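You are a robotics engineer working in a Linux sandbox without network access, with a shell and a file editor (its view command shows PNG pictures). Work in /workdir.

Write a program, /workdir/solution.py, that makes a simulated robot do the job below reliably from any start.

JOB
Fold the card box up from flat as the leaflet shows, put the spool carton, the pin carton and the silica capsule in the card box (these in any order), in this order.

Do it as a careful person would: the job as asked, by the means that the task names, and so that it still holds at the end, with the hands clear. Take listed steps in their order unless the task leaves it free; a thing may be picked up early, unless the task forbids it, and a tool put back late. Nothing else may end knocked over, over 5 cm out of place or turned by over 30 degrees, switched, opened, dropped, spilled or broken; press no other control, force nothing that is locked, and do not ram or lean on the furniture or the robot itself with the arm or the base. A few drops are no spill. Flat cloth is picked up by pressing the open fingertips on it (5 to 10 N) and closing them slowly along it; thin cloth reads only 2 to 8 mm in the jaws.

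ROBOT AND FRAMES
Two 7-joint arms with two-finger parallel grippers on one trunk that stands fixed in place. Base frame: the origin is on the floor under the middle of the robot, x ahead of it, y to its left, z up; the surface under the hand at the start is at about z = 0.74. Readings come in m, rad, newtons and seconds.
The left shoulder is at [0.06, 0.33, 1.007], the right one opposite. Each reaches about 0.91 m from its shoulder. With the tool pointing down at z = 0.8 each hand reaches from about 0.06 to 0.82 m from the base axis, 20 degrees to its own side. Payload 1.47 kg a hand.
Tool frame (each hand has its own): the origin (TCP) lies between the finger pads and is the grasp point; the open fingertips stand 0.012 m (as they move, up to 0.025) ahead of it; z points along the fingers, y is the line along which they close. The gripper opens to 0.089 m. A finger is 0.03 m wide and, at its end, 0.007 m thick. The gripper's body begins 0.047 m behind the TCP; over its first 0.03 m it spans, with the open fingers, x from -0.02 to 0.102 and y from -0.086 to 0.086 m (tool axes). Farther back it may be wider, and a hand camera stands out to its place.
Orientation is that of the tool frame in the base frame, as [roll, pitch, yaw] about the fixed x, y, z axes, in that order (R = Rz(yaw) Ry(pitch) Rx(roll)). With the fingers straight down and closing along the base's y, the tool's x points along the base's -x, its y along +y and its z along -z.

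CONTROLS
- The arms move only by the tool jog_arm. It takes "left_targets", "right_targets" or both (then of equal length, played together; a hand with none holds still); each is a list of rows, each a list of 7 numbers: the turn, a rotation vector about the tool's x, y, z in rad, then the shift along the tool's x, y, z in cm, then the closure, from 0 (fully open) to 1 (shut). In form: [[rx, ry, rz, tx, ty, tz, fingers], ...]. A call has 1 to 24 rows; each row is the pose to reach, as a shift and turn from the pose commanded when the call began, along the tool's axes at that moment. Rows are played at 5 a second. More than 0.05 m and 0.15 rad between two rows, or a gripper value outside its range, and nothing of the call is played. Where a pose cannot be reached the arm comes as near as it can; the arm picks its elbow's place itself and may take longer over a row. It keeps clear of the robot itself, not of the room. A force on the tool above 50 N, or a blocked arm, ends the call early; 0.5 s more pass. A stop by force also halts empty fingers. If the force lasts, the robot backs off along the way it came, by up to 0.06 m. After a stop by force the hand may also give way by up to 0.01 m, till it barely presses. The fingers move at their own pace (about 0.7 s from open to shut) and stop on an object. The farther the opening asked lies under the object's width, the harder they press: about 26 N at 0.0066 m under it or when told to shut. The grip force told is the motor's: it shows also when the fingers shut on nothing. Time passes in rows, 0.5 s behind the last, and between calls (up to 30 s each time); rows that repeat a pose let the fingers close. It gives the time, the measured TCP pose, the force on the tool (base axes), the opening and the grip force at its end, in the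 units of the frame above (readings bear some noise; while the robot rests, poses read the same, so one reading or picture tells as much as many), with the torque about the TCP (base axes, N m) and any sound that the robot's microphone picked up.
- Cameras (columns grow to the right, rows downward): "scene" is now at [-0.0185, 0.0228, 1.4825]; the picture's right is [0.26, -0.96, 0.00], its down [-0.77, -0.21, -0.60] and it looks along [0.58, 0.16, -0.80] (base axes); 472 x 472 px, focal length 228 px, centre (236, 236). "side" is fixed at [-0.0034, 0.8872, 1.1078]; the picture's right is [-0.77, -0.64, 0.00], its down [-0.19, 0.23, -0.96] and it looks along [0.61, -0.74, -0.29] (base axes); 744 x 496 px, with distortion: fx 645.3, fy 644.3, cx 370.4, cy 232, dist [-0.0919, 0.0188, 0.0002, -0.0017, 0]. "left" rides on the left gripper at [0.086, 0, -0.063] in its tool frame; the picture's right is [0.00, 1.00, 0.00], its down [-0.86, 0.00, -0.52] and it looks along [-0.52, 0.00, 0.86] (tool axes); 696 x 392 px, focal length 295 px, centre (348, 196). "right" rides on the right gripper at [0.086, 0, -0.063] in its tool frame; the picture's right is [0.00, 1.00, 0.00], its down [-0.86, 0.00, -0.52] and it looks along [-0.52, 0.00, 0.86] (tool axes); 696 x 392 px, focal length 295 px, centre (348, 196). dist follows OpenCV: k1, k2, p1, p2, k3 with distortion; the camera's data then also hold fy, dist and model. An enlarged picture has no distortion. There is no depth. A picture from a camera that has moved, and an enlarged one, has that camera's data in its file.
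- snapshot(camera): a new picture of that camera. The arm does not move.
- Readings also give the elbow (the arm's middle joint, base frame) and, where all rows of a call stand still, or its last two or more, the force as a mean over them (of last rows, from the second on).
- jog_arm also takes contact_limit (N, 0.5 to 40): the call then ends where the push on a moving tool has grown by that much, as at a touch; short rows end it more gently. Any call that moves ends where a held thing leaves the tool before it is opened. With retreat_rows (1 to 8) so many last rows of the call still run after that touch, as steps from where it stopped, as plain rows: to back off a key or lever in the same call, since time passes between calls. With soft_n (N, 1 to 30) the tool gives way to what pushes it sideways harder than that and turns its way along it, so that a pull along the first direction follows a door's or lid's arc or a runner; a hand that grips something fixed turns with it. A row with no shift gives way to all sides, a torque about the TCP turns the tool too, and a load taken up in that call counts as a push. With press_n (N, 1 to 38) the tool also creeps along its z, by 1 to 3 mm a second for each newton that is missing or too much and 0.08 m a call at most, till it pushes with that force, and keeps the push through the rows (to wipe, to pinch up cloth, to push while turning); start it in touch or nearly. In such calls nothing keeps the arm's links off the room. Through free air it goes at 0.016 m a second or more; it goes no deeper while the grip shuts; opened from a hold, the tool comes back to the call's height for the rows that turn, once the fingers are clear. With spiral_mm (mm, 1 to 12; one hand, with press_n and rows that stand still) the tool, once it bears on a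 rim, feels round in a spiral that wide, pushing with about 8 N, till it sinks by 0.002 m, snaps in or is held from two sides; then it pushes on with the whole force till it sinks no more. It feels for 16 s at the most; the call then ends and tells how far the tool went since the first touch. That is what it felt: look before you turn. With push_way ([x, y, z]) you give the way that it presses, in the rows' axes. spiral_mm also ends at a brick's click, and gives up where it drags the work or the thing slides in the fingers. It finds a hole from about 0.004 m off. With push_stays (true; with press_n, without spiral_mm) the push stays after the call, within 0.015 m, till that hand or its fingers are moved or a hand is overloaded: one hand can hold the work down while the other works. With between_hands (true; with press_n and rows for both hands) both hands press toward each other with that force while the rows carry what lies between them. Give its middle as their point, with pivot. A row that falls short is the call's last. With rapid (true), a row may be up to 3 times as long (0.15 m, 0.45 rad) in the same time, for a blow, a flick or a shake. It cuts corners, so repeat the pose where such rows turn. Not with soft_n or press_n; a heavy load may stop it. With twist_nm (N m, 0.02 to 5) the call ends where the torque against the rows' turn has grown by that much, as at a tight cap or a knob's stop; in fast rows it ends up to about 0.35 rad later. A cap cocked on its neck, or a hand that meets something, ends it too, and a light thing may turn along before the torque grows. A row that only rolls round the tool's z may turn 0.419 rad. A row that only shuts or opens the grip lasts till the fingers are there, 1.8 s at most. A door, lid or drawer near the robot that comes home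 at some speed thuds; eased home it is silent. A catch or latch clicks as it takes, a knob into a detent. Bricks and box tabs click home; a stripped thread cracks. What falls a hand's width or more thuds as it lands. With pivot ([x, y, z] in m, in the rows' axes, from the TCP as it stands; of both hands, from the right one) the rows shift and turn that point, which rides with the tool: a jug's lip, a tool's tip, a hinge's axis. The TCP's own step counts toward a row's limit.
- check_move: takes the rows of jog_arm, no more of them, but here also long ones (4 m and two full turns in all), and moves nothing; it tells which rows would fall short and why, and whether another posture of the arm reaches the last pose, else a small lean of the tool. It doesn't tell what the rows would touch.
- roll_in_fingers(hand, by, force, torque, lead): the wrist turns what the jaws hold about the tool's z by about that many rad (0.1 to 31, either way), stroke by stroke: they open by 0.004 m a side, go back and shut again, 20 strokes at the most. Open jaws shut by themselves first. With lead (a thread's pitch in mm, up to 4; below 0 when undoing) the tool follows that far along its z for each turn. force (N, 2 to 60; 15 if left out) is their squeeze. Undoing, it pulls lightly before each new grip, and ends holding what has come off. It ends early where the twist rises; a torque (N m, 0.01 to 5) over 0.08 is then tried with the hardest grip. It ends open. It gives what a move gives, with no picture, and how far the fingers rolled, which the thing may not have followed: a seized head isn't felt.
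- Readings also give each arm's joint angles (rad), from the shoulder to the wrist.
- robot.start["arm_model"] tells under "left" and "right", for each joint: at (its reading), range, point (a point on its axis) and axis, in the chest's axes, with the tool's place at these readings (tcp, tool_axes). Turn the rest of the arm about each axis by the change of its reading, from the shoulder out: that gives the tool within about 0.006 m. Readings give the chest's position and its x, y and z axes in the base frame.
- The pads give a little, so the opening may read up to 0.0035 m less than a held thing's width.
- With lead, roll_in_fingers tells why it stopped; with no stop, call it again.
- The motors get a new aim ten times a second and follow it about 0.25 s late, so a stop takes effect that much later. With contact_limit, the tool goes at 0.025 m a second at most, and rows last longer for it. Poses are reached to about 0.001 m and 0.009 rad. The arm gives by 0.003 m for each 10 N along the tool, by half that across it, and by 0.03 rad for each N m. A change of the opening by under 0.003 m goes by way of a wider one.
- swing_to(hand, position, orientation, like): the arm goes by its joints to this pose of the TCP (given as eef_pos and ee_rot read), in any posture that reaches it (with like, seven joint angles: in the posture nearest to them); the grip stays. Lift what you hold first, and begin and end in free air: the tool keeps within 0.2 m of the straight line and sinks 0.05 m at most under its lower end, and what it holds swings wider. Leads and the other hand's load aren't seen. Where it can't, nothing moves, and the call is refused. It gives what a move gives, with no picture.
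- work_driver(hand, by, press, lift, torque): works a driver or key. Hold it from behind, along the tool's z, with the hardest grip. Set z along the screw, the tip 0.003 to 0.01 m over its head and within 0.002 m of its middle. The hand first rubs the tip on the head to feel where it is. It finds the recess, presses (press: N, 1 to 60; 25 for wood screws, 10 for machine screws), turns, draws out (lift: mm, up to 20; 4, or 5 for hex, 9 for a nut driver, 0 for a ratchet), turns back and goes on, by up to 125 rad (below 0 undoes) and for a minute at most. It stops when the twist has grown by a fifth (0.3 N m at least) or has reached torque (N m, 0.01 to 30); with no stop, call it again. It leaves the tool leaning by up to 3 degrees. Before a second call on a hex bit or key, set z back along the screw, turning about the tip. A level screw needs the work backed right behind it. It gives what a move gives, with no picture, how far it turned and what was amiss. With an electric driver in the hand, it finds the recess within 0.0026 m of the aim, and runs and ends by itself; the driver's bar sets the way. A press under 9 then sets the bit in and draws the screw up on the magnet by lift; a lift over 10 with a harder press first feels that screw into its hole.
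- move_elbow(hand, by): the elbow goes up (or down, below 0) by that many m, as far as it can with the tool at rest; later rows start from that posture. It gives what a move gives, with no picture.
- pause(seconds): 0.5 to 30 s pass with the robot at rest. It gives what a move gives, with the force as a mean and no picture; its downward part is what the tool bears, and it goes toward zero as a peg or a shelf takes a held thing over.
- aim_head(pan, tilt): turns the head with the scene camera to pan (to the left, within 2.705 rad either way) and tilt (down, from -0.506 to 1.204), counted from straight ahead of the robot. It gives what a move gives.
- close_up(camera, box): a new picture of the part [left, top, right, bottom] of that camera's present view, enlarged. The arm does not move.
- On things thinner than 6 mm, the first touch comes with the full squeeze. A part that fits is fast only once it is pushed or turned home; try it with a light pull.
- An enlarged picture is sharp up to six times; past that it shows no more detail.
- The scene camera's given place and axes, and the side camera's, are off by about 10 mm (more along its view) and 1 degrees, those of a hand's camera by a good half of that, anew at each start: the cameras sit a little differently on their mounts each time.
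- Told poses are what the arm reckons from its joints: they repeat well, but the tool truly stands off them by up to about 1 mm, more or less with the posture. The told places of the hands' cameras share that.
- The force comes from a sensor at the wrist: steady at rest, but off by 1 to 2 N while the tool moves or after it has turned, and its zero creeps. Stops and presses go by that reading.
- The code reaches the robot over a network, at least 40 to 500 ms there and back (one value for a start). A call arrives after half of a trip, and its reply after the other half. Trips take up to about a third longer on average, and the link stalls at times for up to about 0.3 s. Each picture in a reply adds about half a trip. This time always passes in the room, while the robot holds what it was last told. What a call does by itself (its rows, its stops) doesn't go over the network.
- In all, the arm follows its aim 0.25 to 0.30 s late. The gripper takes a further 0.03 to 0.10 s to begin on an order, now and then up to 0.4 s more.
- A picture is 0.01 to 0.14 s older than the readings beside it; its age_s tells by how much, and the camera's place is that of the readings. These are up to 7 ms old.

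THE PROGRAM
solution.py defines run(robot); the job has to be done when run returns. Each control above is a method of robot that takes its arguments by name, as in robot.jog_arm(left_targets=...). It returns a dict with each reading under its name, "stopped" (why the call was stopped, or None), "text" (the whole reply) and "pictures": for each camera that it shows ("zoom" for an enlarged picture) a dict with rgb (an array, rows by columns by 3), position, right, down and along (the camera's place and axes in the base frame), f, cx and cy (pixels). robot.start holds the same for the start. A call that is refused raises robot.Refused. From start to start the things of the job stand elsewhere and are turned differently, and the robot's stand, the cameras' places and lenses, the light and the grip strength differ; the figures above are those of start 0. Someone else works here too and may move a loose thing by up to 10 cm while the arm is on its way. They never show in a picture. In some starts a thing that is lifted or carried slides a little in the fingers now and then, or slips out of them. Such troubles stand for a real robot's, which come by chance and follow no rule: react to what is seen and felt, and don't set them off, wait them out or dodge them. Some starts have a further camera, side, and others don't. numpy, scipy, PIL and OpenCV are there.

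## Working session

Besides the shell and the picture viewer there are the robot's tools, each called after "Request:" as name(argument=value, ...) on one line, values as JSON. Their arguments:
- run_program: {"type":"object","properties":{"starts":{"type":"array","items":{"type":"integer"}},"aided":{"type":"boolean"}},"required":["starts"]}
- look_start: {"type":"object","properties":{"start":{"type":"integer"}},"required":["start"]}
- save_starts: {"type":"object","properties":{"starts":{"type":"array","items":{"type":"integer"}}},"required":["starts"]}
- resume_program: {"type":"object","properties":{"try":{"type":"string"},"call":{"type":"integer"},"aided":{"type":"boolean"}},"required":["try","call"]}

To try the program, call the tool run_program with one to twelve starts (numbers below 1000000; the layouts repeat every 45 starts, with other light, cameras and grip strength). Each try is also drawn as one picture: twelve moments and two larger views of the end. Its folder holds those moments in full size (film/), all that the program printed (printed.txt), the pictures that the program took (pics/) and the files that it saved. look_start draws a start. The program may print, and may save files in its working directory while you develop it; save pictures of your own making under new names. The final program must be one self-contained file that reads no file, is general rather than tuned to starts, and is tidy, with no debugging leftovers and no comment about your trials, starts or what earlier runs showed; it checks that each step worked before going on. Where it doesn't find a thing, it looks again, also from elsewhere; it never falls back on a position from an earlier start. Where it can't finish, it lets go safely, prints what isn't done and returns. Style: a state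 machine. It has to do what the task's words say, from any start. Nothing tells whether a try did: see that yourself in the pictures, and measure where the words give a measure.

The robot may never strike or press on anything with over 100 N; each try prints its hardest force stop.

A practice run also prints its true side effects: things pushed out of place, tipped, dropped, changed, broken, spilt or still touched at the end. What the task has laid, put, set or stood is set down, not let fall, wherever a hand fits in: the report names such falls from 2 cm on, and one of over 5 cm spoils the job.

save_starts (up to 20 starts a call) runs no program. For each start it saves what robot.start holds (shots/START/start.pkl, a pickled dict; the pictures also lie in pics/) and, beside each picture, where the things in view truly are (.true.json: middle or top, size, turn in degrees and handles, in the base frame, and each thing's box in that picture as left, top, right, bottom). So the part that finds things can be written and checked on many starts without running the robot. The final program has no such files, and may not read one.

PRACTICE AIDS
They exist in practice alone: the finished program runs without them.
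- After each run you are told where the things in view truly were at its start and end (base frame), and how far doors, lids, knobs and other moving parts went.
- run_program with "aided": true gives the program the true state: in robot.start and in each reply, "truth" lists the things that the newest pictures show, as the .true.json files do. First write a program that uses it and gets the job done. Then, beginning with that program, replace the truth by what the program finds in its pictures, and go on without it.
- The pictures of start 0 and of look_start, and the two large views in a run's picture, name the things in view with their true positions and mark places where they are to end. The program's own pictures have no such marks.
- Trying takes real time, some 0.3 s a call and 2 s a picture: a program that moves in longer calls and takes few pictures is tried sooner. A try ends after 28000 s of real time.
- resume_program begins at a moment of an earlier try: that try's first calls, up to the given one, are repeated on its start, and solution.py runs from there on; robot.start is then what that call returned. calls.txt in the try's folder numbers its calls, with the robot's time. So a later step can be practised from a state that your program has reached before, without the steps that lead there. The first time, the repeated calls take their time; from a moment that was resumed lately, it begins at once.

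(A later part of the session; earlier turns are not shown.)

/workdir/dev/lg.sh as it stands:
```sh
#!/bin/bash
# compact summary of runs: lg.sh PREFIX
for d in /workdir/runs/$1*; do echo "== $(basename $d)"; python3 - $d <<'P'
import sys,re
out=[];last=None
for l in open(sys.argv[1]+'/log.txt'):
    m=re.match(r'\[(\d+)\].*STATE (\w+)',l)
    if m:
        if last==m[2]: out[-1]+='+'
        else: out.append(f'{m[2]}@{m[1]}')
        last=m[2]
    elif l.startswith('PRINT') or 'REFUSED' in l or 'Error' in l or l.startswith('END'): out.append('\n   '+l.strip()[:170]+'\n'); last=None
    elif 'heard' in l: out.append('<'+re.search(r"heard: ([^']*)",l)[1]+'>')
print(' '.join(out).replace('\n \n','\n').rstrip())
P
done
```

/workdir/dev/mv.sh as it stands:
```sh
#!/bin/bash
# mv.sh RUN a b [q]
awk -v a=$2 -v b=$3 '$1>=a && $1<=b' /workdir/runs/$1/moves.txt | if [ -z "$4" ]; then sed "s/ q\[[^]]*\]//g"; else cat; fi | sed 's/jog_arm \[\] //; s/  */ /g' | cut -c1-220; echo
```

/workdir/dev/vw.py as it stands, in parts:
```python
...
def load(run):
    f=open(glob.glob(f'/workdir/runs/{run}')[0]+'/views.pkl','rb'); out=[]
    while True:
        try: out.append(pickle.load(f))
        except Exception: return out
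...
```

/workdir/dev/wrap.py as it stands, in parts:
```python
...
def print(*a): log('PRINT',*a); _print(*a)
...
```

Request:
run_program(starts=[36,14,32,39], aided=true)

```text
start 36: the program ran to its end; ended at 798 s after 458 calls; force stops 0; side effects: sample box front is still touched; sample box right inner is still touched; spool carton was let fall 5 cm into its place; picture: runs/030_start36/film.png
truly, at the start (base frame, m): card box middle [0.579, -0.052, 0.741], turned 84.0 degrees; spool carton middle [0.538, 0.336, 0.756], turned -121.0 degrees; card box inside top [0.575, -0.052, 0.743], turned 84.0 degrees; pin carton middle [0.438, -0.233, 0.756], turned -161.0 degrees; silica capsule middle [0.541, -0.363, 0.757], turned 146.0 degrees; card box right back ear middle [0.496, 0.091, 0.741], turned to 0.0 degrees (shut 90.0, open 0.0); card box right outer wall middle [0.593, 0.087, 0.741], turned to 0.0 degrees (shut 90.0, open 0.0); card box right wall top middle [0.596, 0.122, 0.741], turned to 0.0 degrees (shut 90.0, open 0.0); card box right inner wall middle [0.599, 0.156, 0.741], turned to 0.0 degrees (shut 90.0, open 0.0); card box back wall middle [0.481, -0.043, 0.741], turned to 0.0 degrees (shut 90.0, open 0.0); card box left back ear middle [0.47, -0.177, 0.741], turned to 0.0 degrees (shut 90.0, open 0.0); card box right front ear middle [0.688, 0.073, 0.741], turned to 0.0 degrees (shut 90.0, open 0.0); card box left inner wall middle [0.559, -0.26, 0.741], turned to 0.0 degrees (shut 90.0, open 0.0); card box left wall top middle [0.562, -0.226, 0.741], turned to 0.0 degrees (shut 90.0, open 0.0); card box left outer wall middle [0.566, -0.192, 0.741], turned to 0.0 degrees (shut 90.0, open 0.0); card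 box front wall middle [0.677, -0.062, 0.741], turned to 0.0 degrees (shut 90.0, open 0.0)
truly, at the end (base frame, m): card box middle [0.275, -0.441, 0.919], turned 1.0 degrees; spool carton middle [0.793, 0.08, 0.756], turned -27.0 degrees; card box inside top [0.275, -0.437, 0.92], turned 1.0 degrees; pin carton middle [0.667, -0.365, 0.756], turned -90.0 degrees; silica capsule middle [0.541, -0.363, 0.757], turned 146.0 degrees; card box front wall middle [0.272, -0.507, 0.957], turned to 85.1 degrees (shut 90.0, open 0.0); card box right front ear middle [0.377, -0.476, 0.964], turned to 89.1 degrees (shut 90.0, open 0.0); card box right inner wall middle [0.357, -0.436, 0.968], turned to 80.6 degrees (shut 90.0, open 0.0); card box right wall top middle [0.378, -0.434, 0.992], turned to 62.8 degrees (shut 90.0, open 0.0); card box right outer wall middle [0.382, -0.437, 0.96], turned to 86.6 degrees (shut 90.0, open 0.0); card box right back ear middle [0.377, -0.399, 0.955], turned to 89.3 degrees (shut 90.0, open 0.0); card box back wall middle [0.272, -0.371, 0.944], turned to 87.4 degrees (shut 90.0, open 0.0); card box left front ear middle [0.167, -0.479, 0.946], turned to 89.5 degrees (shut 90.0, open 0.0); card box left inner wall middle [0.171, -0.439, 0.941], turned to 85.5 degrees (shut 90.0, open 0.0); card box left wall top middle [0.165, -0.437, 0.972], turned to 93.9 degrees (shut 90.0, open 0.0); card box left outer wall middle [0.164, -0.44, 0.941], turned to 89.5 degrees (shut 90.0, open 0.0)
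truly, parts that move: card box right back ear turns from 90 (shut) to 0 (open) degrees: 0 at the start, -48.3 to 155 on the way, 89.3 at the end; card box right outer wall turns from 90 (shut) to 0 (open) degrees: 0 at the start, -0.1 to 90.4 on the way, 86.6 at the end; card box right wall top turns from 90 (shut) to 0 (open) degrees: 0 at the start, 0 to 71.2 on the way, 62.8 at the end; card box right inner wall turns from 90 (shut) to 0 (open) degrees: 0 at the start, 0 to 111.4 on the way, 80.6 at the end; card box back wall turns from 90 (shut) to 0 (open) degrees: 0 at the start, 0 to 152 on the way, 87.4 at the end; card box left back ear turns from 90 (shut) to 0 (open) degrees: 0 at the start, -48.3 to 155.2 on the way, 89.6 at the end; card box right front ear turns from 90 (shut) to 0 (open) degrees: 0 at the start, -48.8 to 149.5 on the way, 89.1 at the end; card box left inner wall turns from 90 (shut) to 0 (open) degrees: 0 at the start, 0 to 109.9 on the way, 85.5 at the end
pack: an arm was held up (out of reach)
withdrawing: an arm was held up (out of reach)
pack: an arm was held up (out of reach)
withdrawing: an arm was held up (out of reach)
pack: the spool carton lies elsewhere now
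pack: an arm was held up (out of reach)
withdrawing: an arm was held up (out of reach)
pack: an arm was held up (out of reach)
pack: an arm was held up (out of reach)
withdrawing: an arm was held up (out of reach)
pack: an arm was held up (out of reach)
withdrawing: an arm was held up (out of reach)
pack: an arm was held up (out of reach)
withdrawing: an arm was held up (out of reach)
pack: an arm was held up (out of reach)
pack: the left hand shut to 37 mm instead of 32 mm
pack: the left hand shut to 37 mm instead of 32 mm
pack: the left hand shut to 38 mm instead of 32 mm
pack: the left hand shut to 37 mm instead of 32 mm
pack: the left hand shut to 37 mm instead of 32 mm
Gave up at 'pack' (last trouble: the left hand shut to 37 mm instead of 32 mm). Not done: putting the spool carton in, putting the pin carton in, putting the silica capsule in.

start 14: the program ran to its end; ended at 763 s after 369 calls; force stops 0; side effects: none; picture: runs/030_start14/film.png
truly, at the start (base frame, m): card box middle [0.619, 0.15, 0.741], turned 133.0 degrees; spool carton middle [0.743, 0.445, 0.756], turned 21.0 degrees; card box inside top [0.616, 0.147, 0.743], turned 133.0 degrees; pin carton middle [0.543, -0.243, 0.756], turned -51.0 degrees; silica capsule middle [0.637, -0.185, 0.757], turned 140.0 degrees; card box left back ear middle [0.64, -0.015, 0.741], turned to 0.0 degrees (shut 90.0, open 0.0); card box right inner wall middle [0.477, 0.303, 0.741], turned to 0.0 degrees (shut 90.0, open 0.0); card box right wall top middle [0.5, 0.278, 0.741], turned to 0.0 degrees (shut 90.0, open 0.0); card box right back ear middle [0.457, 0.183, 0.741], turned to 0.0 degrees (shut 90.0, open 0.0); card box right outer wall middle [0.524, 0.253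, 0.741], turned to 0.0 degrees (shut 90.0, open 0.0); card box right front ear middle [0.599, 0.315, 0.741], turned to 0.0 degrees (shut 90.0, open 0.0); card box back wall middle [0.547, 0.083, 0.741], turned to 0.0 degrees (shut 90.0, open 0.0); card box left inner wall middle [0.761, -0.004, 0.741], turned to 0.0 degrees (shut 90.0, open 0.0); card box left wall top middle [0.738, 0.022, 0.741], turned to 0.0 degrees (shut 90.0, open 0.0); card box left outer wall middle [0.714, 0.047, 0.741], turned to 0.0 degrees (shut 90.0, open 0.0); card box front wall middle [0.691, 0.217, 0.741], turned to 0.0 degrees (shut 90.0, open 0.0)
truly, at the end (base frame, m): card box middle [0.516, 0.086, 0.741], turned -88.0 degrees; spool carton middle [0.515, 0.134, 0.759], turned 92.0 degrees; card box inside top [0.52, 0.086, 0.743], turned -88.0 degrees; pin carton middle [0.518, 0.04, 0.759], turned -88.0 degrees; silica capsule middle [0.516, 0.087, 0.76], turned -143.0 degrees; stop post middle [0.556, 0.645, 0.786], turned -90.0 degrees; round punch middle [0.556, 0.705, 0.767], turned -90.0 degrees; punch holder middle [0.556, 0.705, 0.76], turned -90.0 degrees; card box left wall top middle [0.512, 0.191, 0.804], turned to 94.7 degrees (shut 90.0, open 0.0); card box left front ear middle [0.475, 0.19, 0.773], turned to 89.6 degrees (shut 90.0, open 0.0); card box left outer wall middle [0.512, 0.195, 0.773], turned to 89.6 degrees (shut 90.0, open 0.0); card box left inner wall middle [0.513, 0.187, 0.773], turned to 84.7 degrees (shut 90.0, open 0.0); card box left back ear middle [0.55, 0.192, 0.773], turned to 89.6 degrees (shut 90.0, open 0.0)
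truly, parts that move: card box left back ear turns from 90 (shut) to 0 (open) degrees: 0 at the start, -50.1 to 154.8 on the way, 89.6 at the end; card box right inner wall turns from 90 (shut) to 0 (open) degrees: 0 at the start, 0 to 108.6 on the way, 84.7 at the end; card box right wall top turns from 90 (shut) to 0 (open) degrees: 0 at the start, 0 to 94.8 on the way, 94.6 at the end; card box right back ear turns from 90 (shut) to 0 (open) degrees: 0 at the start, -50.1 to 155.7 on the way, 89.6 at the end; card box right outer wall turns from 90 (shut) to 0 (open) degrees: 0 at the start, 0 to 90.4 on the way, 89.6 at the end; card box right front ear turns from 90 (shut) to 0 (open) degrees: 0 at the start, -51.4 to 150.5 on the way, 89.6 at the end; card box back wall turns from 90 (shut) to 0 (open) degrees: 0 at the start, 0 to 152.5 on the way, 87.5 at the end; card box left inner wall turns from 90 (shut) to 0 (open) degrees: 0 at the start, 0 to 108.4 on the way, 84.7 at the end
The box is folded and holds the spool carton, the pin carton and the silica capsule.

start 32: the program ran to its end; ended at 773 s after 376 calls; force stops 0; side effects: none; picture: runs/030_start32/film.png
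truly, at the start (base frame, m): card box middle [0.471, -0.13, 0.741], turned -142.0 degrees; spool carton middle [0.548, 0.305, 0.756], turned -52.0 degrees; card box inside top [0.474, -0.133, 0.743], turned -142.0 degrees; pin carton middle [0.379, -0.332, 0.756], turned -147.0 degrees; silica capsule middle [0.518, -0.379, 0.757], turned -89.0 degrees; card box left front ear middle [0.519, 0.029, 0.741], turned to 0.0 degrees (shut 90.0, open 0.0); card box front wall middle [0.411, -0.052, 0.741], turned to 0.0 degrees (shut 90.0, open 0.0); card box left outer wall middle [0.582, -0.044, 0.741], turned to 0.0 degrees (shut 90.0, open 0.0); card box right back ear middle [0.424, -0.289, 0.741], turned to 0.0 degrees (shut 90.0, open 0.0); card box left wall top middle [0.61, -0.023, 0.741], turned to 0.0 degrees (shut 90.0, open 0.0); card box left inner wall middle [0.637, -0.002, 0.741], turned to 0.0 degrees (shut 90.0, open 0.0); card box right wall top middle [0.333, -0.236, 0.741], turned to 0.0 degrees (shut 90.0, open 0.0); card box right inner wall middle [0.306, -0.257, 0.741], turned to 0.0 degrees (shut 90.0, open 0.0); card box right outer wall middle [0.36, -0.215, 0.741], turned to 0.0 degrees (shut 90.0, open 0.0); card box back wall middle [0.531, -0.207, 0.741], turned to 0.0 degrees (shut 90.0, open 0.0); card box right front ear middle [0.305, -0.135, 0.741], turned to 0.0 degrees (shut 90.0, open 0.0)
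truly, at the end (base frame, m): card box middle [0.367, 0.036, 0.741], turned 91.0 degrees; spool carton middle [0.365, 0.084, 0.759], turned -89.0 degrees; card box inside top [0.363, 0.035, 0.743], turned 91.0 degrees; pin carton middle [0.368, -0.01, 0.759], turned -89.0 degrees; silica capsule middle [0.368, 0.037, 0.76], turned 2.0 degrees; stop post middle [0.406, 0.645, 0.786], turned -90.0 degrees; punch holder middle [0.406, 0.705, 0.76], turned -90.0 degrees; top plate middle [0.586, 0.705, 0.751], turned -90.0 degrees; card box right wall top middle [0.365, 0.141, 0.804], turned to 94.4 degrees (shut 90.0, open 0.0); card box right outer wall middle [0.365, 0.144, 0.773], turned to 89.6 degrees (shut 90.0, open 0.0); card box right back ear middle [0.327, 0.14, 0.773], turned to 89.6 degrees (shut 90.0, open 0.0); card box right inner wall middle [0.365, 0.137, 0.773], turned to 84.9 degrees (shut 90.0, open 0.0); card box right front ear middle [0.403, 0.141, 0.773], turned to 89.6 degrees (shut 90.0, open 0.0)
truly, parts that move: card box left front ear turns from 90 (shut) to 0 (open) degrees: 0 at the start, -63.9 to 155.9 on the way, 89.6 at the end; card box front wall turns from 90 (shut) to 0 (open) degrees: 0 at the start, 0 to 156.6 on the way, 87.4 at the end; card box left outer wall turns from 90 (shut) to 0 (open) degrees: 0 at the start, -0.1 to 90.4 on the way, 89.6 at the end; card box right back ear turns from 90 (shut) to 0 (open) degrees: 0 at the start, -60.6 to 149 on the way, 89.6 at the end; card box left wall top turns from 90 (shut) to 0 (open) degrees: 0 at the start, 0 to 94.8 on the way, 94.6 at the end; card box left inner wall turns from 90 (shut) to 0 (open) degrees: 0 at the start, 0 to 109.6 on the way, 84.7 at the end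; card box right wall top turns from 90 (shut) to 0 (open) degrees: 0 at the start, 0 to 94.8 on the way, 94.4 at the end; card box right inner wall turns from 90 (shut) to 0 (open) degrees: 0 at the start, 0 to 110.5 on the way, 84.9 at the end
slide: the box does not look as it should
The box is folded and holds the spool carton, the pin carton and the silica capsule.

start 39: the program ran to its end; ended at 247 s after 148 calls; force stops 0; side effects: none; picture: runs/030_start39/film.png
truly, at the start (base frame, m): card box middle [0.579, 0.063, 0.741], turned -56.0 degrees; spool carton middle [0.438, 0.408, 0.756], turned -14.0 degrees; card box inside top [0.583, 0.065, 0.743], turned -56.0 degrees; pin carton middle [0.51, -0.244, 0.756], turned -11.0 degrees; silica capsule middle [0.59, -0.242, 0.757], turned -9.0 degrees; card box right front ear middle [0.573, -0.103, 0.741], turned to 0.0 degrees (shut 90.0, open 0.0); card box left wall top middle [0.483, 0.209, 0.741], turned to 0.0 degrees (shut 90.0, open 0.0); card box left inner wall middle [0.464, 0.237, 0.741], turned to 0.0 degrees (shut 90.0, open 0.0); card box left front ear middle [0.424, 0.122, 0.741], turned to 0.0 degrees (shut 90.0, open 0.0); card box left outer wall middle [0.502, 0.18, 0.741], turned to 0.0 degrees (shut 90.0, open 0.0); card box front wall middle [0.497, 0.009, 0.741], turned to 0.0 degrees (shut 90.0, open 0.0); card box left back ear middle [0.585, 0.229, 0.741], turned to 0.0 degrees (shut 90.0, open 0.0); card box right outer wall middle [0.657, -0.054, 0.741], turned to 0.0 degrees (shut 90.0, open 0.0); card box right wall top middle [0.676, -0.083, 0.741], turned to 0.0 degrees (shut 90.0, open 0.0); card box right inner wall middle [0.695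, -0.111, 0.741], turned to 0.0 degrees (shut 90.0, open 0.0); card box back wall middle [0.661, 0.117, 0.741], turned to 0.0 degrees (shut 90.0, open 0.0)
truly, at the end (base frame, m): card box middle [0.477, 0.044, 0.742], turned -87.0 degrees; spool carton middle [0.529, 0.53, 0.756], turned -60.0 degrees; card box inside top [0.481, 0.045, 0.743], turned -87.0 degrees; pin carton middle [0.71, -0.266, 0.756], turned -90.0 degrees; silica capsule middle [0.59, -0.242, 0.757], turned -9.0 degrees; card box left inner wall middle [0.466, 0.253, 0.742], turned to 0.0 degrees (shut 90.0, open 0.0); punch holder middle [0.506, 0.805, 0.76], turned -90.0 degrees; card box left wall top middle [0.468, 0.219, 0.742], turned to 0.4 degrees (shut 90.0, open 0.0); card box left front ear middle [0.373, 0.174, 0.742], turned to 0.0 degrees (shut 90.0, open 0.0); card box left outer wall middle [0.47, 0.184, 0.742], turned to 0.0 degrees (shut 90.0, open 0.0)
truly, parts that move: card box right front ear turns from 90 (shut) to 0 (open) degrees: 0 at the start, 0 to 0.1 on the way, 0.1 at the end; card box left wall top turns from 90 (shut) to 0 (open) degrees: 0 at the start, 0 to 0.4 on the way, 0.4 at the end; card box left inner wall turns from 90 (shut) to 0 (open) degrees: 0 at the start, 0 to 0 on the way, 0 at the end; card box left front ear turns from 90 (shut) to 0 (open) degrees: 0 at the start, 0 to 0 on the way, 0 at the end; card box left outer wall turns from 90 (shut) to 0 (open) degrees: 0 at the start, 0 to 0 on the way, 0 at the end; card box front wall turns from 90 (shut) to 0 (open) degrees: 0 at the start, 0 to 0.2 on the way, 0.2 at the end; card box left back ear turns from 90 (shut) to 0 (open) degrees: 0 at the start, 0 to 0 on the way, 0 at the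 end; card box right outer wall turns from 90 (shut) to 0 (open) degrees: 0 at the start, 0 to 0 on the way, -0 at the end
Gave up at 'slide' (last trouble: None). Not done: folding the box, putting the spool carton in, putting the pin carton in, putting the silica capsule in.
```

```bash
cd /workdir && dev/lg.sh 030; grep -n "STATE roll_end" runs/030_start36/log.txt; echo; sed -n '/STATE slide/,$p' runs/030_start39/log.txt | cut -c1-200 | head -50
```

```text
== 030_start14
survey@0 make_room@23+ slide@44++++ fold_wall@72 make_room@93 turn_box@98+ fold_wall@111 make_room@129 fold_ear@134++++ raise_end@211++ roll_end@244 <click, click>+ <click, click>+ pack@302+++ check@365 
   PRINT The box is folded and holds the spool carton, the pin carton and the silica capsule.
   END 369 762.4 real 733
== 030_start32
survey@0 make_room@23+ slide@44+ 
   PRINT slide: the box does not look as it should
 slide@58+++ fold_wall@80 make_room@101 turn_box@106+ fold_wall@119 make_room@137 fold_ear@142++++ raise_end@219++ roll_end@252 <click, click>+ <click, click>+ pack@309+++ check@372 
   PRINT The box is folded and holds the spool carton, the pin carton and the silica capsule.
   END 376 772.6 real 738
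== 030_start36
survey@0 make_room@23++ slide@61++ fold_wall@77 make_room@98 turn_box@103+ fold_wall@116 make_room@134 fold_ear@139++++ raise_end@216++ roll_end@249+ <click, click>+ pack@307 
   PRINT pack: an arm was held up (out of reach)
   PRINT withdrawing: an arm was held up (out of reach)
 pack@325 
   PRINT pack: an arm was held up (out of reach)
   PRINT withdrawing: an arm was held up (out of reach)
 pack@327 
   PRINT pack: the spool carton lies elsewhere now
 pack@339 
   PRINT pack: an arm was held up (out of reach)
   PRINT withdrawing: an arm was held up (out of reach)
 pack@354 
   PRINT pack: an arm was held up (out of reach)
 pack@357 
   PRINT pack: an arm was held up (out of reach)
   PRINT withdrawing: an arm was held up (out of reach)
 pack@372 
   PRINT pack: an arm was held up (out of reach)
   PRINT withdrawing: an arm was held up (out of reach)
 pack@374 
   PRINT pack: an arm was held up (out of reach)
   PRINT withdrawing: an arm was held up (out of reach)
 pack@390 
   PRINT pack: an arm was held up (out of reach)
 pack@393 
   PRINT pack: the left hand shut to 37 mm instead of 32 mm
 pack@406 
   PRINT pack: the left hand shut to 37 mm instead of 32 mm
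 pack@419 
   PRINT pack: the left hand shut to 38 mm instead of 32 mm
 pack@432 
   PRINT pack: the left hand shut to 37 mm instead of 32 mm
 pack@445 
   PRINT pack: the left hand shut to 37 mm instead of 32 mm
   PRINT Gave up at 'pack' (last trouble: the left hand shut to 37 mm instead of 32 mm). Not done: putting the spool carton in, putting the pin carton in, putting the silica
   END 458 797.6 real 863
== 030_start39
survey@0 make_room@23++ slide@61+++ fold_wall@83 make_room@89 slide@94 fold_wall@95 make_room@98 slide@103 fold_wall@104 make_room@107 slide@112 fold_wall@113 make_room@116 slide@121 fold_wall@122 make_room@125 slide@130 fold_wall@131 make_room@134 slide@139 fold_wall@140 make_room@143 
   PRINT Gave up at 'slide' (last trouble: None). Not done: folding the box, putting the spool carton in, putting the pin carton in, putting the silica capsule in.
   END 148 243.9 real 217
82:[249] t=448 STATE roll_end clicks 0
86:[273] t=491 STATE roll_end clicks 0
93:[307] t=554 STATE roll_end clicks 2

[61] t=112 STATE slide clicks 0
  [62] obs [0.1] 0.2s (0.580,0.064,33.2) err(0.5,0.8,-0.6) 
  [66] obs [0.0] 0.4s (0.580,0.064,33.1) err(0.5,0.9,-0.6) 
[70] t=139 STATE slide clicks 0
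  [71] obs [0.2] 0.3s (0.489,0.043,8.8) err(-0.4,1.5,-0.4) 
  [73] obs [0.2] 0.3s (0.489,0.042,8.8) err(-0.4,1.3,-0.4) 
[76] t=150 STATE slide clicks 0
  [77] obs [0.1] 0.3s (0.480,0.045,3.9) err(-0.5,1.4,-0.5) 
  [79] obs [0.1] 0.2s (0.480,0.045,3.9) err(-0.6,1.3,-0.5) 
[82] t=159 STATE slide clicks 0
  [83] obs [0.2] 0.2s (0.476,0.046,2.4) err(-0.5,1.2,-0.5) 
[83] t=159 STATE fold_wall clicks 0
  [89] obs [0.8, 0.2] 0.4s (0.477,0.045,2.4) err(0.2,0.5,-0.5) 
[89] t=168 STATE make_room clicks 0
  [91] obs [0.2] 0.2s (0.476,0.046,2.4) err(-0.5,1.2,-0.7) 
  [92] item spool carton [0.5331 0.533 ] 30 err [4.1 3. ] -0 z0.756 tilt 0
  [93] item pin carton [ 0.7088 -0.2672] -1 err [-1.2 -1.2] -1 z0.756 tilt 0
  [94] item silica capsule [ 0.5885 -0.2429] -60 err [-1.5 -0.9] 0 z0.757 tilt 0
[94] t=172 STATE slide clicks 0
  [95] obs [0.3] 0.2s (0.476,0.046,2.4) err(-0.5,1.3,-0.7) 
[95] t=172 STATE fold_wall clicks 0
  [98] obs [0.7, 0.3] 0.3s (0.477,0.045,2.4) err(0.2,0.5,-0.5) 
[98] t=180 STATE make_room clicks 0
  [100] obs [0.2] 0.2s (0.476,0.046,2.4) err(-0.5,1.3,-0.7) 
  [101] item spool carton [0.5331 0.533 ] 30 err [4.1 3. ] -0 z0.756 tilt 0
  [102] item pin carton [ 0.7088 -0.2672] -1 err [-1.2 -1.2] -1 z0.756 tilt 0
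  [103] item silica capsule [ 0.5885 -0.2429] -60 err [-1.5 -0.9] 0 z0.757 tilt 0
[103] t=185 STATE slide clicks 0
  [104] obs [0.3] 0.2s (0.476,0.046,2.4) err(-0.5,1.3,-0.7) 
[104] t=185 STATE fold_wall clicks 0
  [107] obs [0.6, 0.3] 0.4s (0.477,0.045,2.4) err(0.2,0.6,-0.5) 
[107] t=192 STATE make_room clicks 0
  [109] obs [0.3] 0.2s (0.476,0.046,2.4) err(-0.5,1.3,-0.7) 
  [110] item spool carton [0.5332 0.533 ] 30 err [4.2 3. ] -0 z0.756 tilt 0
  [111] item pin carton [ 0.7088 -0.2672] -1 err [-1.2 -1.2] -1 z0.756 tilt 0
  [112] item silica capsule [ 0.5885 -0.2429] 60 err [-1.5 -0.9] -0 z0.757 tilt 0
[112] t=197 STATE slide clicks 0
  [113] obs [0.3] 0.2s (0.476,0.046,2.4) err(-0.5,1.3,-0.7) 
[113] t=197 STATE fold_wall clicks 0
  [116] obs [0.8, 0.2] 0.4s (0.477,0.045,2.4) err(0.1,0.5,-0.5) 
[116] t=204 STATE make_room clicks 0
  [118] obs [0.3] 0.2s (0.476,0.046,2.4) err(-0.5,1.3,-0.7) 
  [119] item spool carton [0.5332 0.533 ] 30 err [4.2 3. ] -0 z0.756 tilt 0
  [120] item pin carton [ 0.7088 -0.2672] -1 err [-1.2 -1.2] -1 z0.756 tilt 0
  [121] item silica capsule [ 0.5885 -0.2429] -60 err [-1.5 -0.9] 0 z0.757 tilt 0
[121] t=209 STATE slide clicks 0
  [122] obs [0.3] 0.2s (0.476,0.046,2.4) err(-0.5,1.3,-0.7) 
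[122] t=209 STATE fold_wall clicks 0
  [125] obs [0.7, 0.3] 0.3s (0.477,0.045,2.4) err(0.1,0.6,-0.5) 
[125] t=216 STATE make_room clicks 0
```

```bash
cd /workdir && sed -n 78,104p runs/030_start36/log.txt | cut -c1-260; dev/mv.sh 030_start36 249 326
```

```text
  [235] obs [0.0, 0.0] 0.2s (0.464,0.038,0.8) err(-0.8,0.5,-0.2) Wf=88/88 Wb=87/88 Elf=88/88 Elb=90/90 Ol=48/48 Erf=86/86 Erb=90/90
  [240] obs [0.0, 0.0] 0.3s (0.463,0.038,1.1) err(-1.1,0.2,0.1) Wf=88/88 Wb=88/88 Elf=88/88 Elb=90/90 Ol=49/48 Erf=86/86 Erb=90/90
  [249] obs [0.0, 0.0] 0.4s (0.464,0.039,0.7) err(-0.8,1.0,-0.1) Wf=88/88 Wb=88/88 Elf=88/88 Elb=90/90 Ol=49/48 Erf=86/86 Erb=89/90 Or=48/48
[249] t=448 STATE raise_end clicks 0
[249] t=448 STATE roll_end clicks 0
  [252] obs [0.1, 0.0] 0.3s (0.464,0.039,0.7) err(-0.8,1.0,-0.1) Wf=88/88 Wb=88/88 Elf=88/88 Elb=90/90 Ol=49/48 Erf=86/86 Erb=88/90 Or=48/48
  [264] obs [0.0, 0.0] 0.3s (0.464,0.037,0.7) err(-0.9,-0.3,-0.1) Wf=88/88 Wb=88/88 Elf=88/88 Elb=90/90 Ol=48/48 Erf=86/90 Erb=86/90 Or=89/90 Tr=82/70 Ir=98/108
  [273] obs [0.0, 0.0] 0.3s (0.463,0.038,0.7) err(-1.0,0.2,-0.1) Wf=88/88 Wb=88/88 Elf=88/88 Elb=90/90 Ol=48/48 Erf=86/90 Erb=86/90 Or=88/90 Tr=89/70 Ir=90/108
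[273] t=491 STATE roll_end clicks 0
  [280] obs [0.0, 0.0] 0.3s (0.464,0.039,0.9) err(-0.5,1.4,0.2) Wf=88/88 Wb=87/88 Elf=88/88 Elb=93/90 Ol=49/48 Erf=85/90 Erb=85/90 Or=88/90 Tr=89/70 Ir=90/108
  [285] obs [0.0, 0.0] 0.4s (0.463,0.038,0.6) err(-1.0,0.0,0.0) Wf=89/88 Wb=88/88 Elf=88/88 Elb=92/90 Ol=47/48 Erf=85/90 Erb=85/90 Or=89/90 Tr=89/70 Ir=90/108
   ![290] jog_arm ['stopped in row 1 (left hand): the held thing left the tool; the commanded pose is now the measured one']
   ![292] jog_arm ['heard: click, click']
  [298] obs [0.0, 0.0] 0.3s (0.464,0.038,1.2) err(-0.7,0.0,0.1) Wf=87/86 Wb=87/88 Elf=88/90 Elb=92/90 Ol=90/90 Tl=81/81 Il=98/98 Erf=85/89 Erb=85/89 Or=85/87 Tr=89/61 Ir=90/84
  [307] obs [0.0, 0.0] 0.3s (0.464,0.038,1.2) err(-1.0,0.1,0.1) Wf=86/86 Wb=87/88 Elf=88/90 Elb=92/90 Ol=89/90 Tl=89/95 Il=90/85 Erf=85/89 Erb=85/89 Or=85/87 Tr=89/61 Ir=90/83
[307] t=554 STATE roll_end clicks 2
[307] t=554 STATE pack clicks 2
  [312] obs [31.9, 4.1] 1.3s (0.907,-0.043,-0.2) err(634.2,398.1,89.2) Wf=88/88 Wb=118/85 Elf=88/89 Elb=32/89 Ol=49/87 Tl=90/62 Il=93/82 Erf=88/90 Erb=85/90 Or=65/90 Tr=89/95 Ir=90/85
  [313] item spool carton [0.5965 0.3719] 0 err [0.5 1.9] 0 z0.756 tilt 0
  [316] item spool carton [0.5949 0.3703] -0 err [-1.1  0.3] -0 z0.756 tilt 0
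  [318] item spool carton [0.5945 0.3704] -0 err [-1.5  0.4] -0 z0.756 tilt 0
   ![322] jog_arm ['left hand out of reach, approached as far as the arm can: row 16 (row 16: the arm is stretched; short by 0.02 m and 0.0 rad)']
PRINT pack: an arm was held up (out of reach)
   ![323] jog_arm ['stopped in row 21 (left hand): touch']
   ![325] jog_arm ['left hand out of reach, approached as far as the arm can: row 3 (row 3: the arm is stretched; short by 0.009 m and 0.0 rad)']
PRINT withdrawing: an arm was held up (out of reach)
[325] t=588 STATE pack clicks 2
250 450.1 swing_to r [ 0.4757 -0.0866 0.9104] F[-0.3 0. 0.1] w0.0000
253 453.0 swing_to r [ 0.4665 -0.2373 0.9246] F[-0.2 0. 0.4] w0.0000
254 458.5 r [ 0.4665 -0.1319 0.8623] F[-0.4 -0.7 0.1] w0.0000
255 464.1 r [ 0.4654 -0.0593 0.8046] F[-0.6 -0.4 2.1] w0.0696
256 468.8 r [ 0.465 -0.0664 0.7875] F[0. 0.7 0.3] w0.0132
257 470.4 r [ 0.4657 -0.067 0.788 ] F[ 0. -1.3 0.1] w0.0092
258 471.7 r [ 0.4656 -0.0667 0.7878] F[-0.4 -0.6 -0.5] w0.0104
259 473.2 r [ 0.4657 -0.0661 0.7843] F[ 0.7 -0.5 2.4] w0.0112
260 474.7 r [ 0.4656 -0.0662 0.7832] F[0. 0. 0.3] w0.0300
261 476.3 r [ 0.4644 -0.0668 0.9098] F[-0.3 -0.3 -0.4] w0.0300
262 477.6 swing_to r [ 0.4749 -0.0864 0.9102] F[-0.1 0. 0. ] w0.0300
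265 480.3 r [ 0.4647 -0.0622 0.8328] F[ 0.1 -0.2 0.4] w0.0000
266 482.8 r [ 0.4637 -0.0626 0.8311] F[ 4.1 2.6 14.7] w0.0000
267 484.4 r [ 0.4636 -0.0625 0.8307] F[ 2.3 2. 22.6] w0.0000
268 485.5 r [ 0.4636 -0.0626 0.8307] F[ 2.3 2.7 25.5] w0.0000
269 488.2 pause l [0.3955 0.0977 0.7904] F[ 0.5 -1. -0.7] w0.0028 | r [ 0.4635 -0.0626 0.8306] F[ 2.5 2.4 25.4] w0.0000
270 489.6 r [ 0.4554 -0.0684 0.9111] F[-0.3 -0.2 0.1] w0.0000
271 490.6 swing_to r [ 0.4752 -0.0875 0.91 ] F[-0.2 0.2 -0.1] w0.0000
274 492.8 l [0.3953 0.0978 0.7903] F[0.2 0.1 0. ] w0.0300
275 494.4 l [0.3948 0.0978 0.9105] F[ 0.2 0.2 -0.3] w0.0300
276 498.5 swing_to l [0.3302 0.5199 0.9804] F[0.1 0.1 0.1] w0.0300
277 501.4 swing_to r [ 0.3957 -0.0226 0.9102] F[-0.2 -0.3 0.1] w0.0000
278 502.6 r [ 0.3961 -0.0229 0.8803] F[-0.2 -0.3 0.1] w0.0448
281 506.9 r [ 0.3965 -0.0223 0.7907] F[-0.1 -0.5 0.1] w0.0052
282 508.6 r [ 0.3966 -0.0223 0.7908] F[ 0.1 -0.5 0.2] w0.0028
283 511.4 swing_to l [0.4713 0.1651 0.9098] F[-0.3 0. -0.1] w0.0300
286 515.1 swing_to l [0.4603 0.3125 0.924 ] F[ 0.1 0. -0.3] w0.0300
287 520.6 l [0.4613 0.2078 0.8618] F[ 0.3 0.5 -0.4] w0.0000
288 526.6 l [0.462 0.1353 0.8039] F[0.1 0. 1.6] w0.0692
289 531.5 l [0.4629 0.1432 0.787 ] F[ 1.5 0.5 -1.9] w0.0097
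290 532.3 l [0.462 0.143 0.787] F[ 0.4 -0.2 -0.3] w0.0097
291 533.6 l [0.4623 0.143 0.7872] F[0.9 0.6 0.1] w0.0097
292 534.8 l [0.4615 0.1427 0.7868] F[ 0.1 0.5 -0.2] w0.0108
293 536.3 l [0.4621 0.1425 0.7831] F[-0.1 0.1 1.1] w0.0108
294 537.8 l [0.4621 0.1425 0.7831] F[ 0. 0. -0.3] w0.0295
295 539.5 l [0.4621 0.1427 0.9103] F[-0.2 0.2 -0.4] w0.0295
296 540.7 swing_to l [0.4721 0.1627 0.9102] F[-0.1 0. -0.4] w0.0295
299 543.3 l [0.4627 0.1379 0.8326] F[0. 0.3 0.2] w0.0000
300 545.8 l [0.461 0.1379 0.8297] F[ 3.8 -1.6 13.7] w0.0000
301 547.5 l [0.4608 0.138 0.828 ] F[ 3.7 -1.1 20.9] w0.0000
302 548.7 l [0.4608 0.1381 0.8279] F[ 4. -2. 24.2] w0.0000
303 551.4 pause l [0.4607 0.1381 0.8279] F[ 4. -2. 24.6] w0.0000 | r [ 0.397 -0.0221 0.7911] F[-0.6 0.5 0.2] w0.0032
304 552.9 l [0.4512 0.1433 0.9097] F[-0.1 0.1 -0.4] w0.0000
305 554.0 swing_to l [0.472 0.1628 0.9096] F[0. 0.2 0.1] w0.0000
308 556.3 r [ 0.3971 -0.0221 0.7914] F[-0.1 -0.2 0.1] w0.0300
309 557.9 r [ 0.3955 -0.0226 0.9113] F[-0.2 0.1 -0.4] w0.0300
310 560.1 swing_to l [0.3297 0.5203 0.9803] F[0.1 0.2 0. ] w0.0000
311 564.3 swing_to r [ 0.3301 -0.5202 0.9804] F[-0.1 0. -0.6] w0.0300
314 567.9 swing_to l [0.5968 0.3708 0.9167] F[ 0.1 -0.3 -0.2] w0.0000
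315 568.9 l [0.5964 0.3713 0.8976] F[ 0.2 0.5 -0.1] w0.0603
317 570.7 l [0.5951 0.37 0.8126] F[ 0. 0.4 -0.6] w0.0601
319 573.1 jog_arm ['contact_limit'] l [0.594 0.3702 0.7777] F[-0.1 0.1 0.2] w0.0603
320 575.0 l [0.594 0.3702 0.7779] F[-0.2 -0.2 0.3] w0.0323
321 576.6 l [0.594 0.3702 0.7779] F[-1.5 0. 3. ] w0.0321
322 580.5 l [0.7596 0.1749 0.8612] F[-0.8 0.4 -2.6] w0.0321
323 585.3 jog_arm ['contact_limit'] l [0.7597 0.1753 0.8075] F[ 0.1 0. -2.6] w0.0321
324 586.7 l [0.7597 0.1753 0.8074] F[ 0.1 -0.1 0.1] w0.0484
325 588.0 l [0.7576 0.1751 0.8753] F[ 0.2 0. -0.4] w0.0484
326 589.0 l [0.756 0.1754 0.8842] F[0.1 0.2 0.3] w0.0484
```

```bash
cd /workdir && for d in runs/029* runs/030*; do echo $d; grep pause $d/moves.txt | grep -E "0\.8[23][0-9]* *\] F\[[^]]* 2[0-9]\." | sed -E 's/ q\[[^]]*\]//g' | cut -c1-170; done; grep -B1 -A1 contact_limit runs/030_start14/moves.txt | sed -E 's/ q\[[^]]*\]//g' | tail -24; sed -n '/STATE slide/,/STATE fold_wall/p' runs/030_start32/log.txt | cut -c1-200 | head -20
python3 - <<'P'
import json,glob,numpy as np
R=[]
for s in range(45):
    f=glob.glob(f'/workdir/shots/{s}/**/*scene*.true.json',recursive=True)[0]
    d=json.load(open(f)); d=d if isinstance(d,list) else d.get('things',d)
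    for t in d:
        if t['name'] in('spool carton','pin carton','silica capsule'):
            c=np.array(t['centre'][:2]); sh=np.array([.06,.33 if c[1]>.06 else -.33]); R.append((round(float(np.linalg.norm(c-sh)),3),s,t['name'][:5],c.tolist(),round((t['yaw']+90-np.degrees(np.arctan2(*(c-sh)[::-1]))+90)%180-90)))
print(*sorted(R)[-8:],sep='\n'); print(sorted(R)[:3])
P
```

```text
runs/029_start22
281 505.1 pause  l [0.3055 0.104  0.7902] F[ 1.4 -2.1 -0.6] w0.0028 | r [ 0.3688 -0.0569  0.8287] F[ 1.7  2.3 24.8] w0.0000
314 564.2 pause  l [0.3739 0.1435 0.8287] F[ 1.6 -1.3 26.7] w0.0000 | r [ 0.3014 -0.0156  0.7901] F[-0.3  0.5 -0.1] w0.0028
runs/029_start36
runs/029_start7
309 692.8 pause  l [0.4282 0.1077 0.7896] F[-1.3  0.4 -1.1] w0.0032 | r [ 0.5056 -0.0471  0.829 ] F[ 2.7  1.7 25.1] w0.0000
342 765.9 pause  l [0.4913 0.152  0.8276] F[ 3.9 -1.1 24.6] w0.0000 | r [ 0.4354 -0.0119  0.7899] F[-0.1  0.9 -0.3] w0.0029
runs/030_start14
265 562.2 pause  l [0.4465 0.144  0.7899] F[ 1.2 -1.9 -0.1] w0.0032 | r [ 0.5166 -0.0135  0.8281] F[ 3.7  2.2 26. ] w0.0000
298 632.0 pause  l [0.5102 0.1863 0.8279] F[ 3.2 -2.  26.1] w0.0000 | r [0.449  0.0259 0.7897] F[0.4 2.4 0.1] w0.0028
runs/030_start32
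272 573.3 pause  l [0.2974 0.0964 0.7902] F[ 0.1 -1.4  0.2] w0.0029 | r [ 0.3665 -0.0646  0.8274] F[ 2.3  2.5 24.9] w0.0000
305 642.9 pause  l [0.3637 0.1356 0.8281] F[ 2.5 -1.5 27.4] w0.0000 | r [ 0.2993 -0.0259  0.7899] F[0.8 0.6 0. ] w0.0029
runs/030_start36
269 488.2 pause  l [0.3955 0.0977 0.7904] F[ 0.5 -1.  -0.7] w0.0028 | r [ 0.4635 -0.0626  0.8306] F[ 2.5  2.4 25.4] w0.0000
303 551.4 pause  l [0.4607 0.1381 0.8279] F[ 4.  -2.  24.6] w0.0000 | r [ 0.397  -0.0221  0.7911] F[-0.6  0.5  0.2] w0.0032
runs/030_start39
315 660.2 jog_arm [] l [0.743  0.447  0.7777] F[-0.2 -0.3 -0.1] w0.0320
--
320 670.4 jog_arm [] l [0.5142 0.1349 0.8565] F[ 0.2  0.2 -3. ] w0.0320
321 676.1 jog_arm ['contact_limit'] l [0.5136 0.1341 0.7866] F[ 0.2 -0.1 -3.2] w0.0320
322 677.8 jog_arm ['contact_limit'] l [0.5139 0.1343 0.7807] F[-0.4 -0.1 -2.4] w0.0320
323 679.4 jog_arm [] l [0.5139 0.1343 0.7807] F[-0.2  0.1  0.5] w0.0464
--
332 692.1 jog_arm [] r [ 0.6349 -0.3103  0.8119] F[-0.2  0.1  0.1] w0.0600
334 695.0 jog_arm ['contact_limit'] r [ 0.6352 -0.309   0.7774] F[ 0.1 -0.1  0.1] w0.0600
335 696.9 jog_arm [] r [ 0.6351 -0.3093  0.7776] F[ 0.1 -0.4  0.1] w0.0324
--
340 706.4 jog_arm [] r [0.5169 0.0401 0.8567] F[ 0.3  0.  -2. ] w0.0320
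341 712.1 jog_arm ['contact_limit'] r [0.5166 0.04   0.7859] F[-0.3 -0.4 -2.1] w0.0320
342 713.8 jog_arm ['contact_limit'] r [0.5168 0.0402 0.7805] F[ 0.3 -0.1 -2.1] w0.0320
343 715.6 jog_arm [] r [0.5168 0.0403 0.7805] F[0.4 0.2 0. ] w0.0464
--
352 728.5 jog_arm [] r [ 0.6367 -0.1846  0.8135] F[ 0.   0.2 -0.2] w0.0684
354 731.6 jog_arm ['contact_limit'] r [ 0.6364 -0.1846  0.7781] F[ 0.1 -0.1  0. ] w0.0684
355 734.1 jog_arm [] r [ 0.6363 -0.1846  0.7782] F[-0.1  0.   0.2] w0.0404
--
360 742.9 jog_arm [] r [0.5154 0.0859 0.8578] F[0.3 0.3 0.4] w0.0396
361 748.6 jog_arm ['contact_limit'] r [0.5151 0.0862 0.787 ] F[ 0.1 -0.1 -0.2] w0.0396
362 750.3 jog_arm ['contact_limit'] r [0.5156 0.0867 0.7814] F[0.1 0.1 0. ] w0.0396
363 752.0 jog_arm [] r [0.5156 0.0867 0.7815] F[-0.1  0.2 -0.2] w0.0532
[44] t=72 STATE slide clicks 0
  [45] obs [0.0] 0.2s (0.472,-0.129,-52.3) err(1.0,1.1,-0.2) 
  [49] obs [0.0] 0.3s (0.472,-0.128,-52.3) err(0.6,1.2,0.0) 
[53] t=96 STATE slide clicks 0
  [54] obs [71.1, 60.2] 1.1s (0.472,-0.128,-52.3) err(53.8,-100.5,-28.3) 
PRINT slide: the box does not look as it should
[58] t=106 STATE slide clicks 0
  [59] obs [0.0] 0.3s (0.418,-0.027,-24.0) err(0.5,1.2,-0.1) 
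  [63] obs [0.0] 0.2s (0.418,-0.027,-24.0) err(0.4,1.3,-0.1) 
[67] t=126 STATE slide clicks 0
  [68] obs [0.0] 0.3s (0.381,0.032,-4.5) err(-0.0,1.6,0.4) 
  [70] obs [0.1] 0.2s (0.381,0.032,-4.5) err(-0.2,1.6,0.4) 
[73] t=135 STATE slide clicks 0
  [74] obs [0.0] 0.2s (0.376,0.032,-2.6) err(-0.2,1.1,0.2) 
  [76] obs [0.2] 0.2s (0.376,0.032,-2.6) err(-0.2,1.2,0.2) 
[79] t=143 STATE slide clicks 0
  [80] obs [0.0] 0.2s (0.372,0.033,-1.2) err(-0.2,1.2,0.1) 
[80] t=143 STATE fold_wall clicks 0
(0.704, 41, 'pin c', [0.757, -0.231], -56)
(0.705, 7, 'silic', [0.721, -0.084], -2)
(0.705, 34, 'pin c', [0.764, -0.298], 51)
(0.709, 13, 'silic', [0.765, -0.252], -79)
(0.732, 19, 'silic', [0.787, -0.246], -53)
(0.738, 42, 'pin c', [0.782, -0.177], 80)
(0.76, 15, 'silic', [0.816, -0.248], -62)
(0.767, 2, 'silic', [0.807, -0.154], -79)
[(0.277, 22, 'pin c', [0.333, -0.285], 48), (0.311, 33, 'spool', [0.357, 0.422], 32), (0.312, 6, 'silic', [0.372, -0.344], -7)]
```

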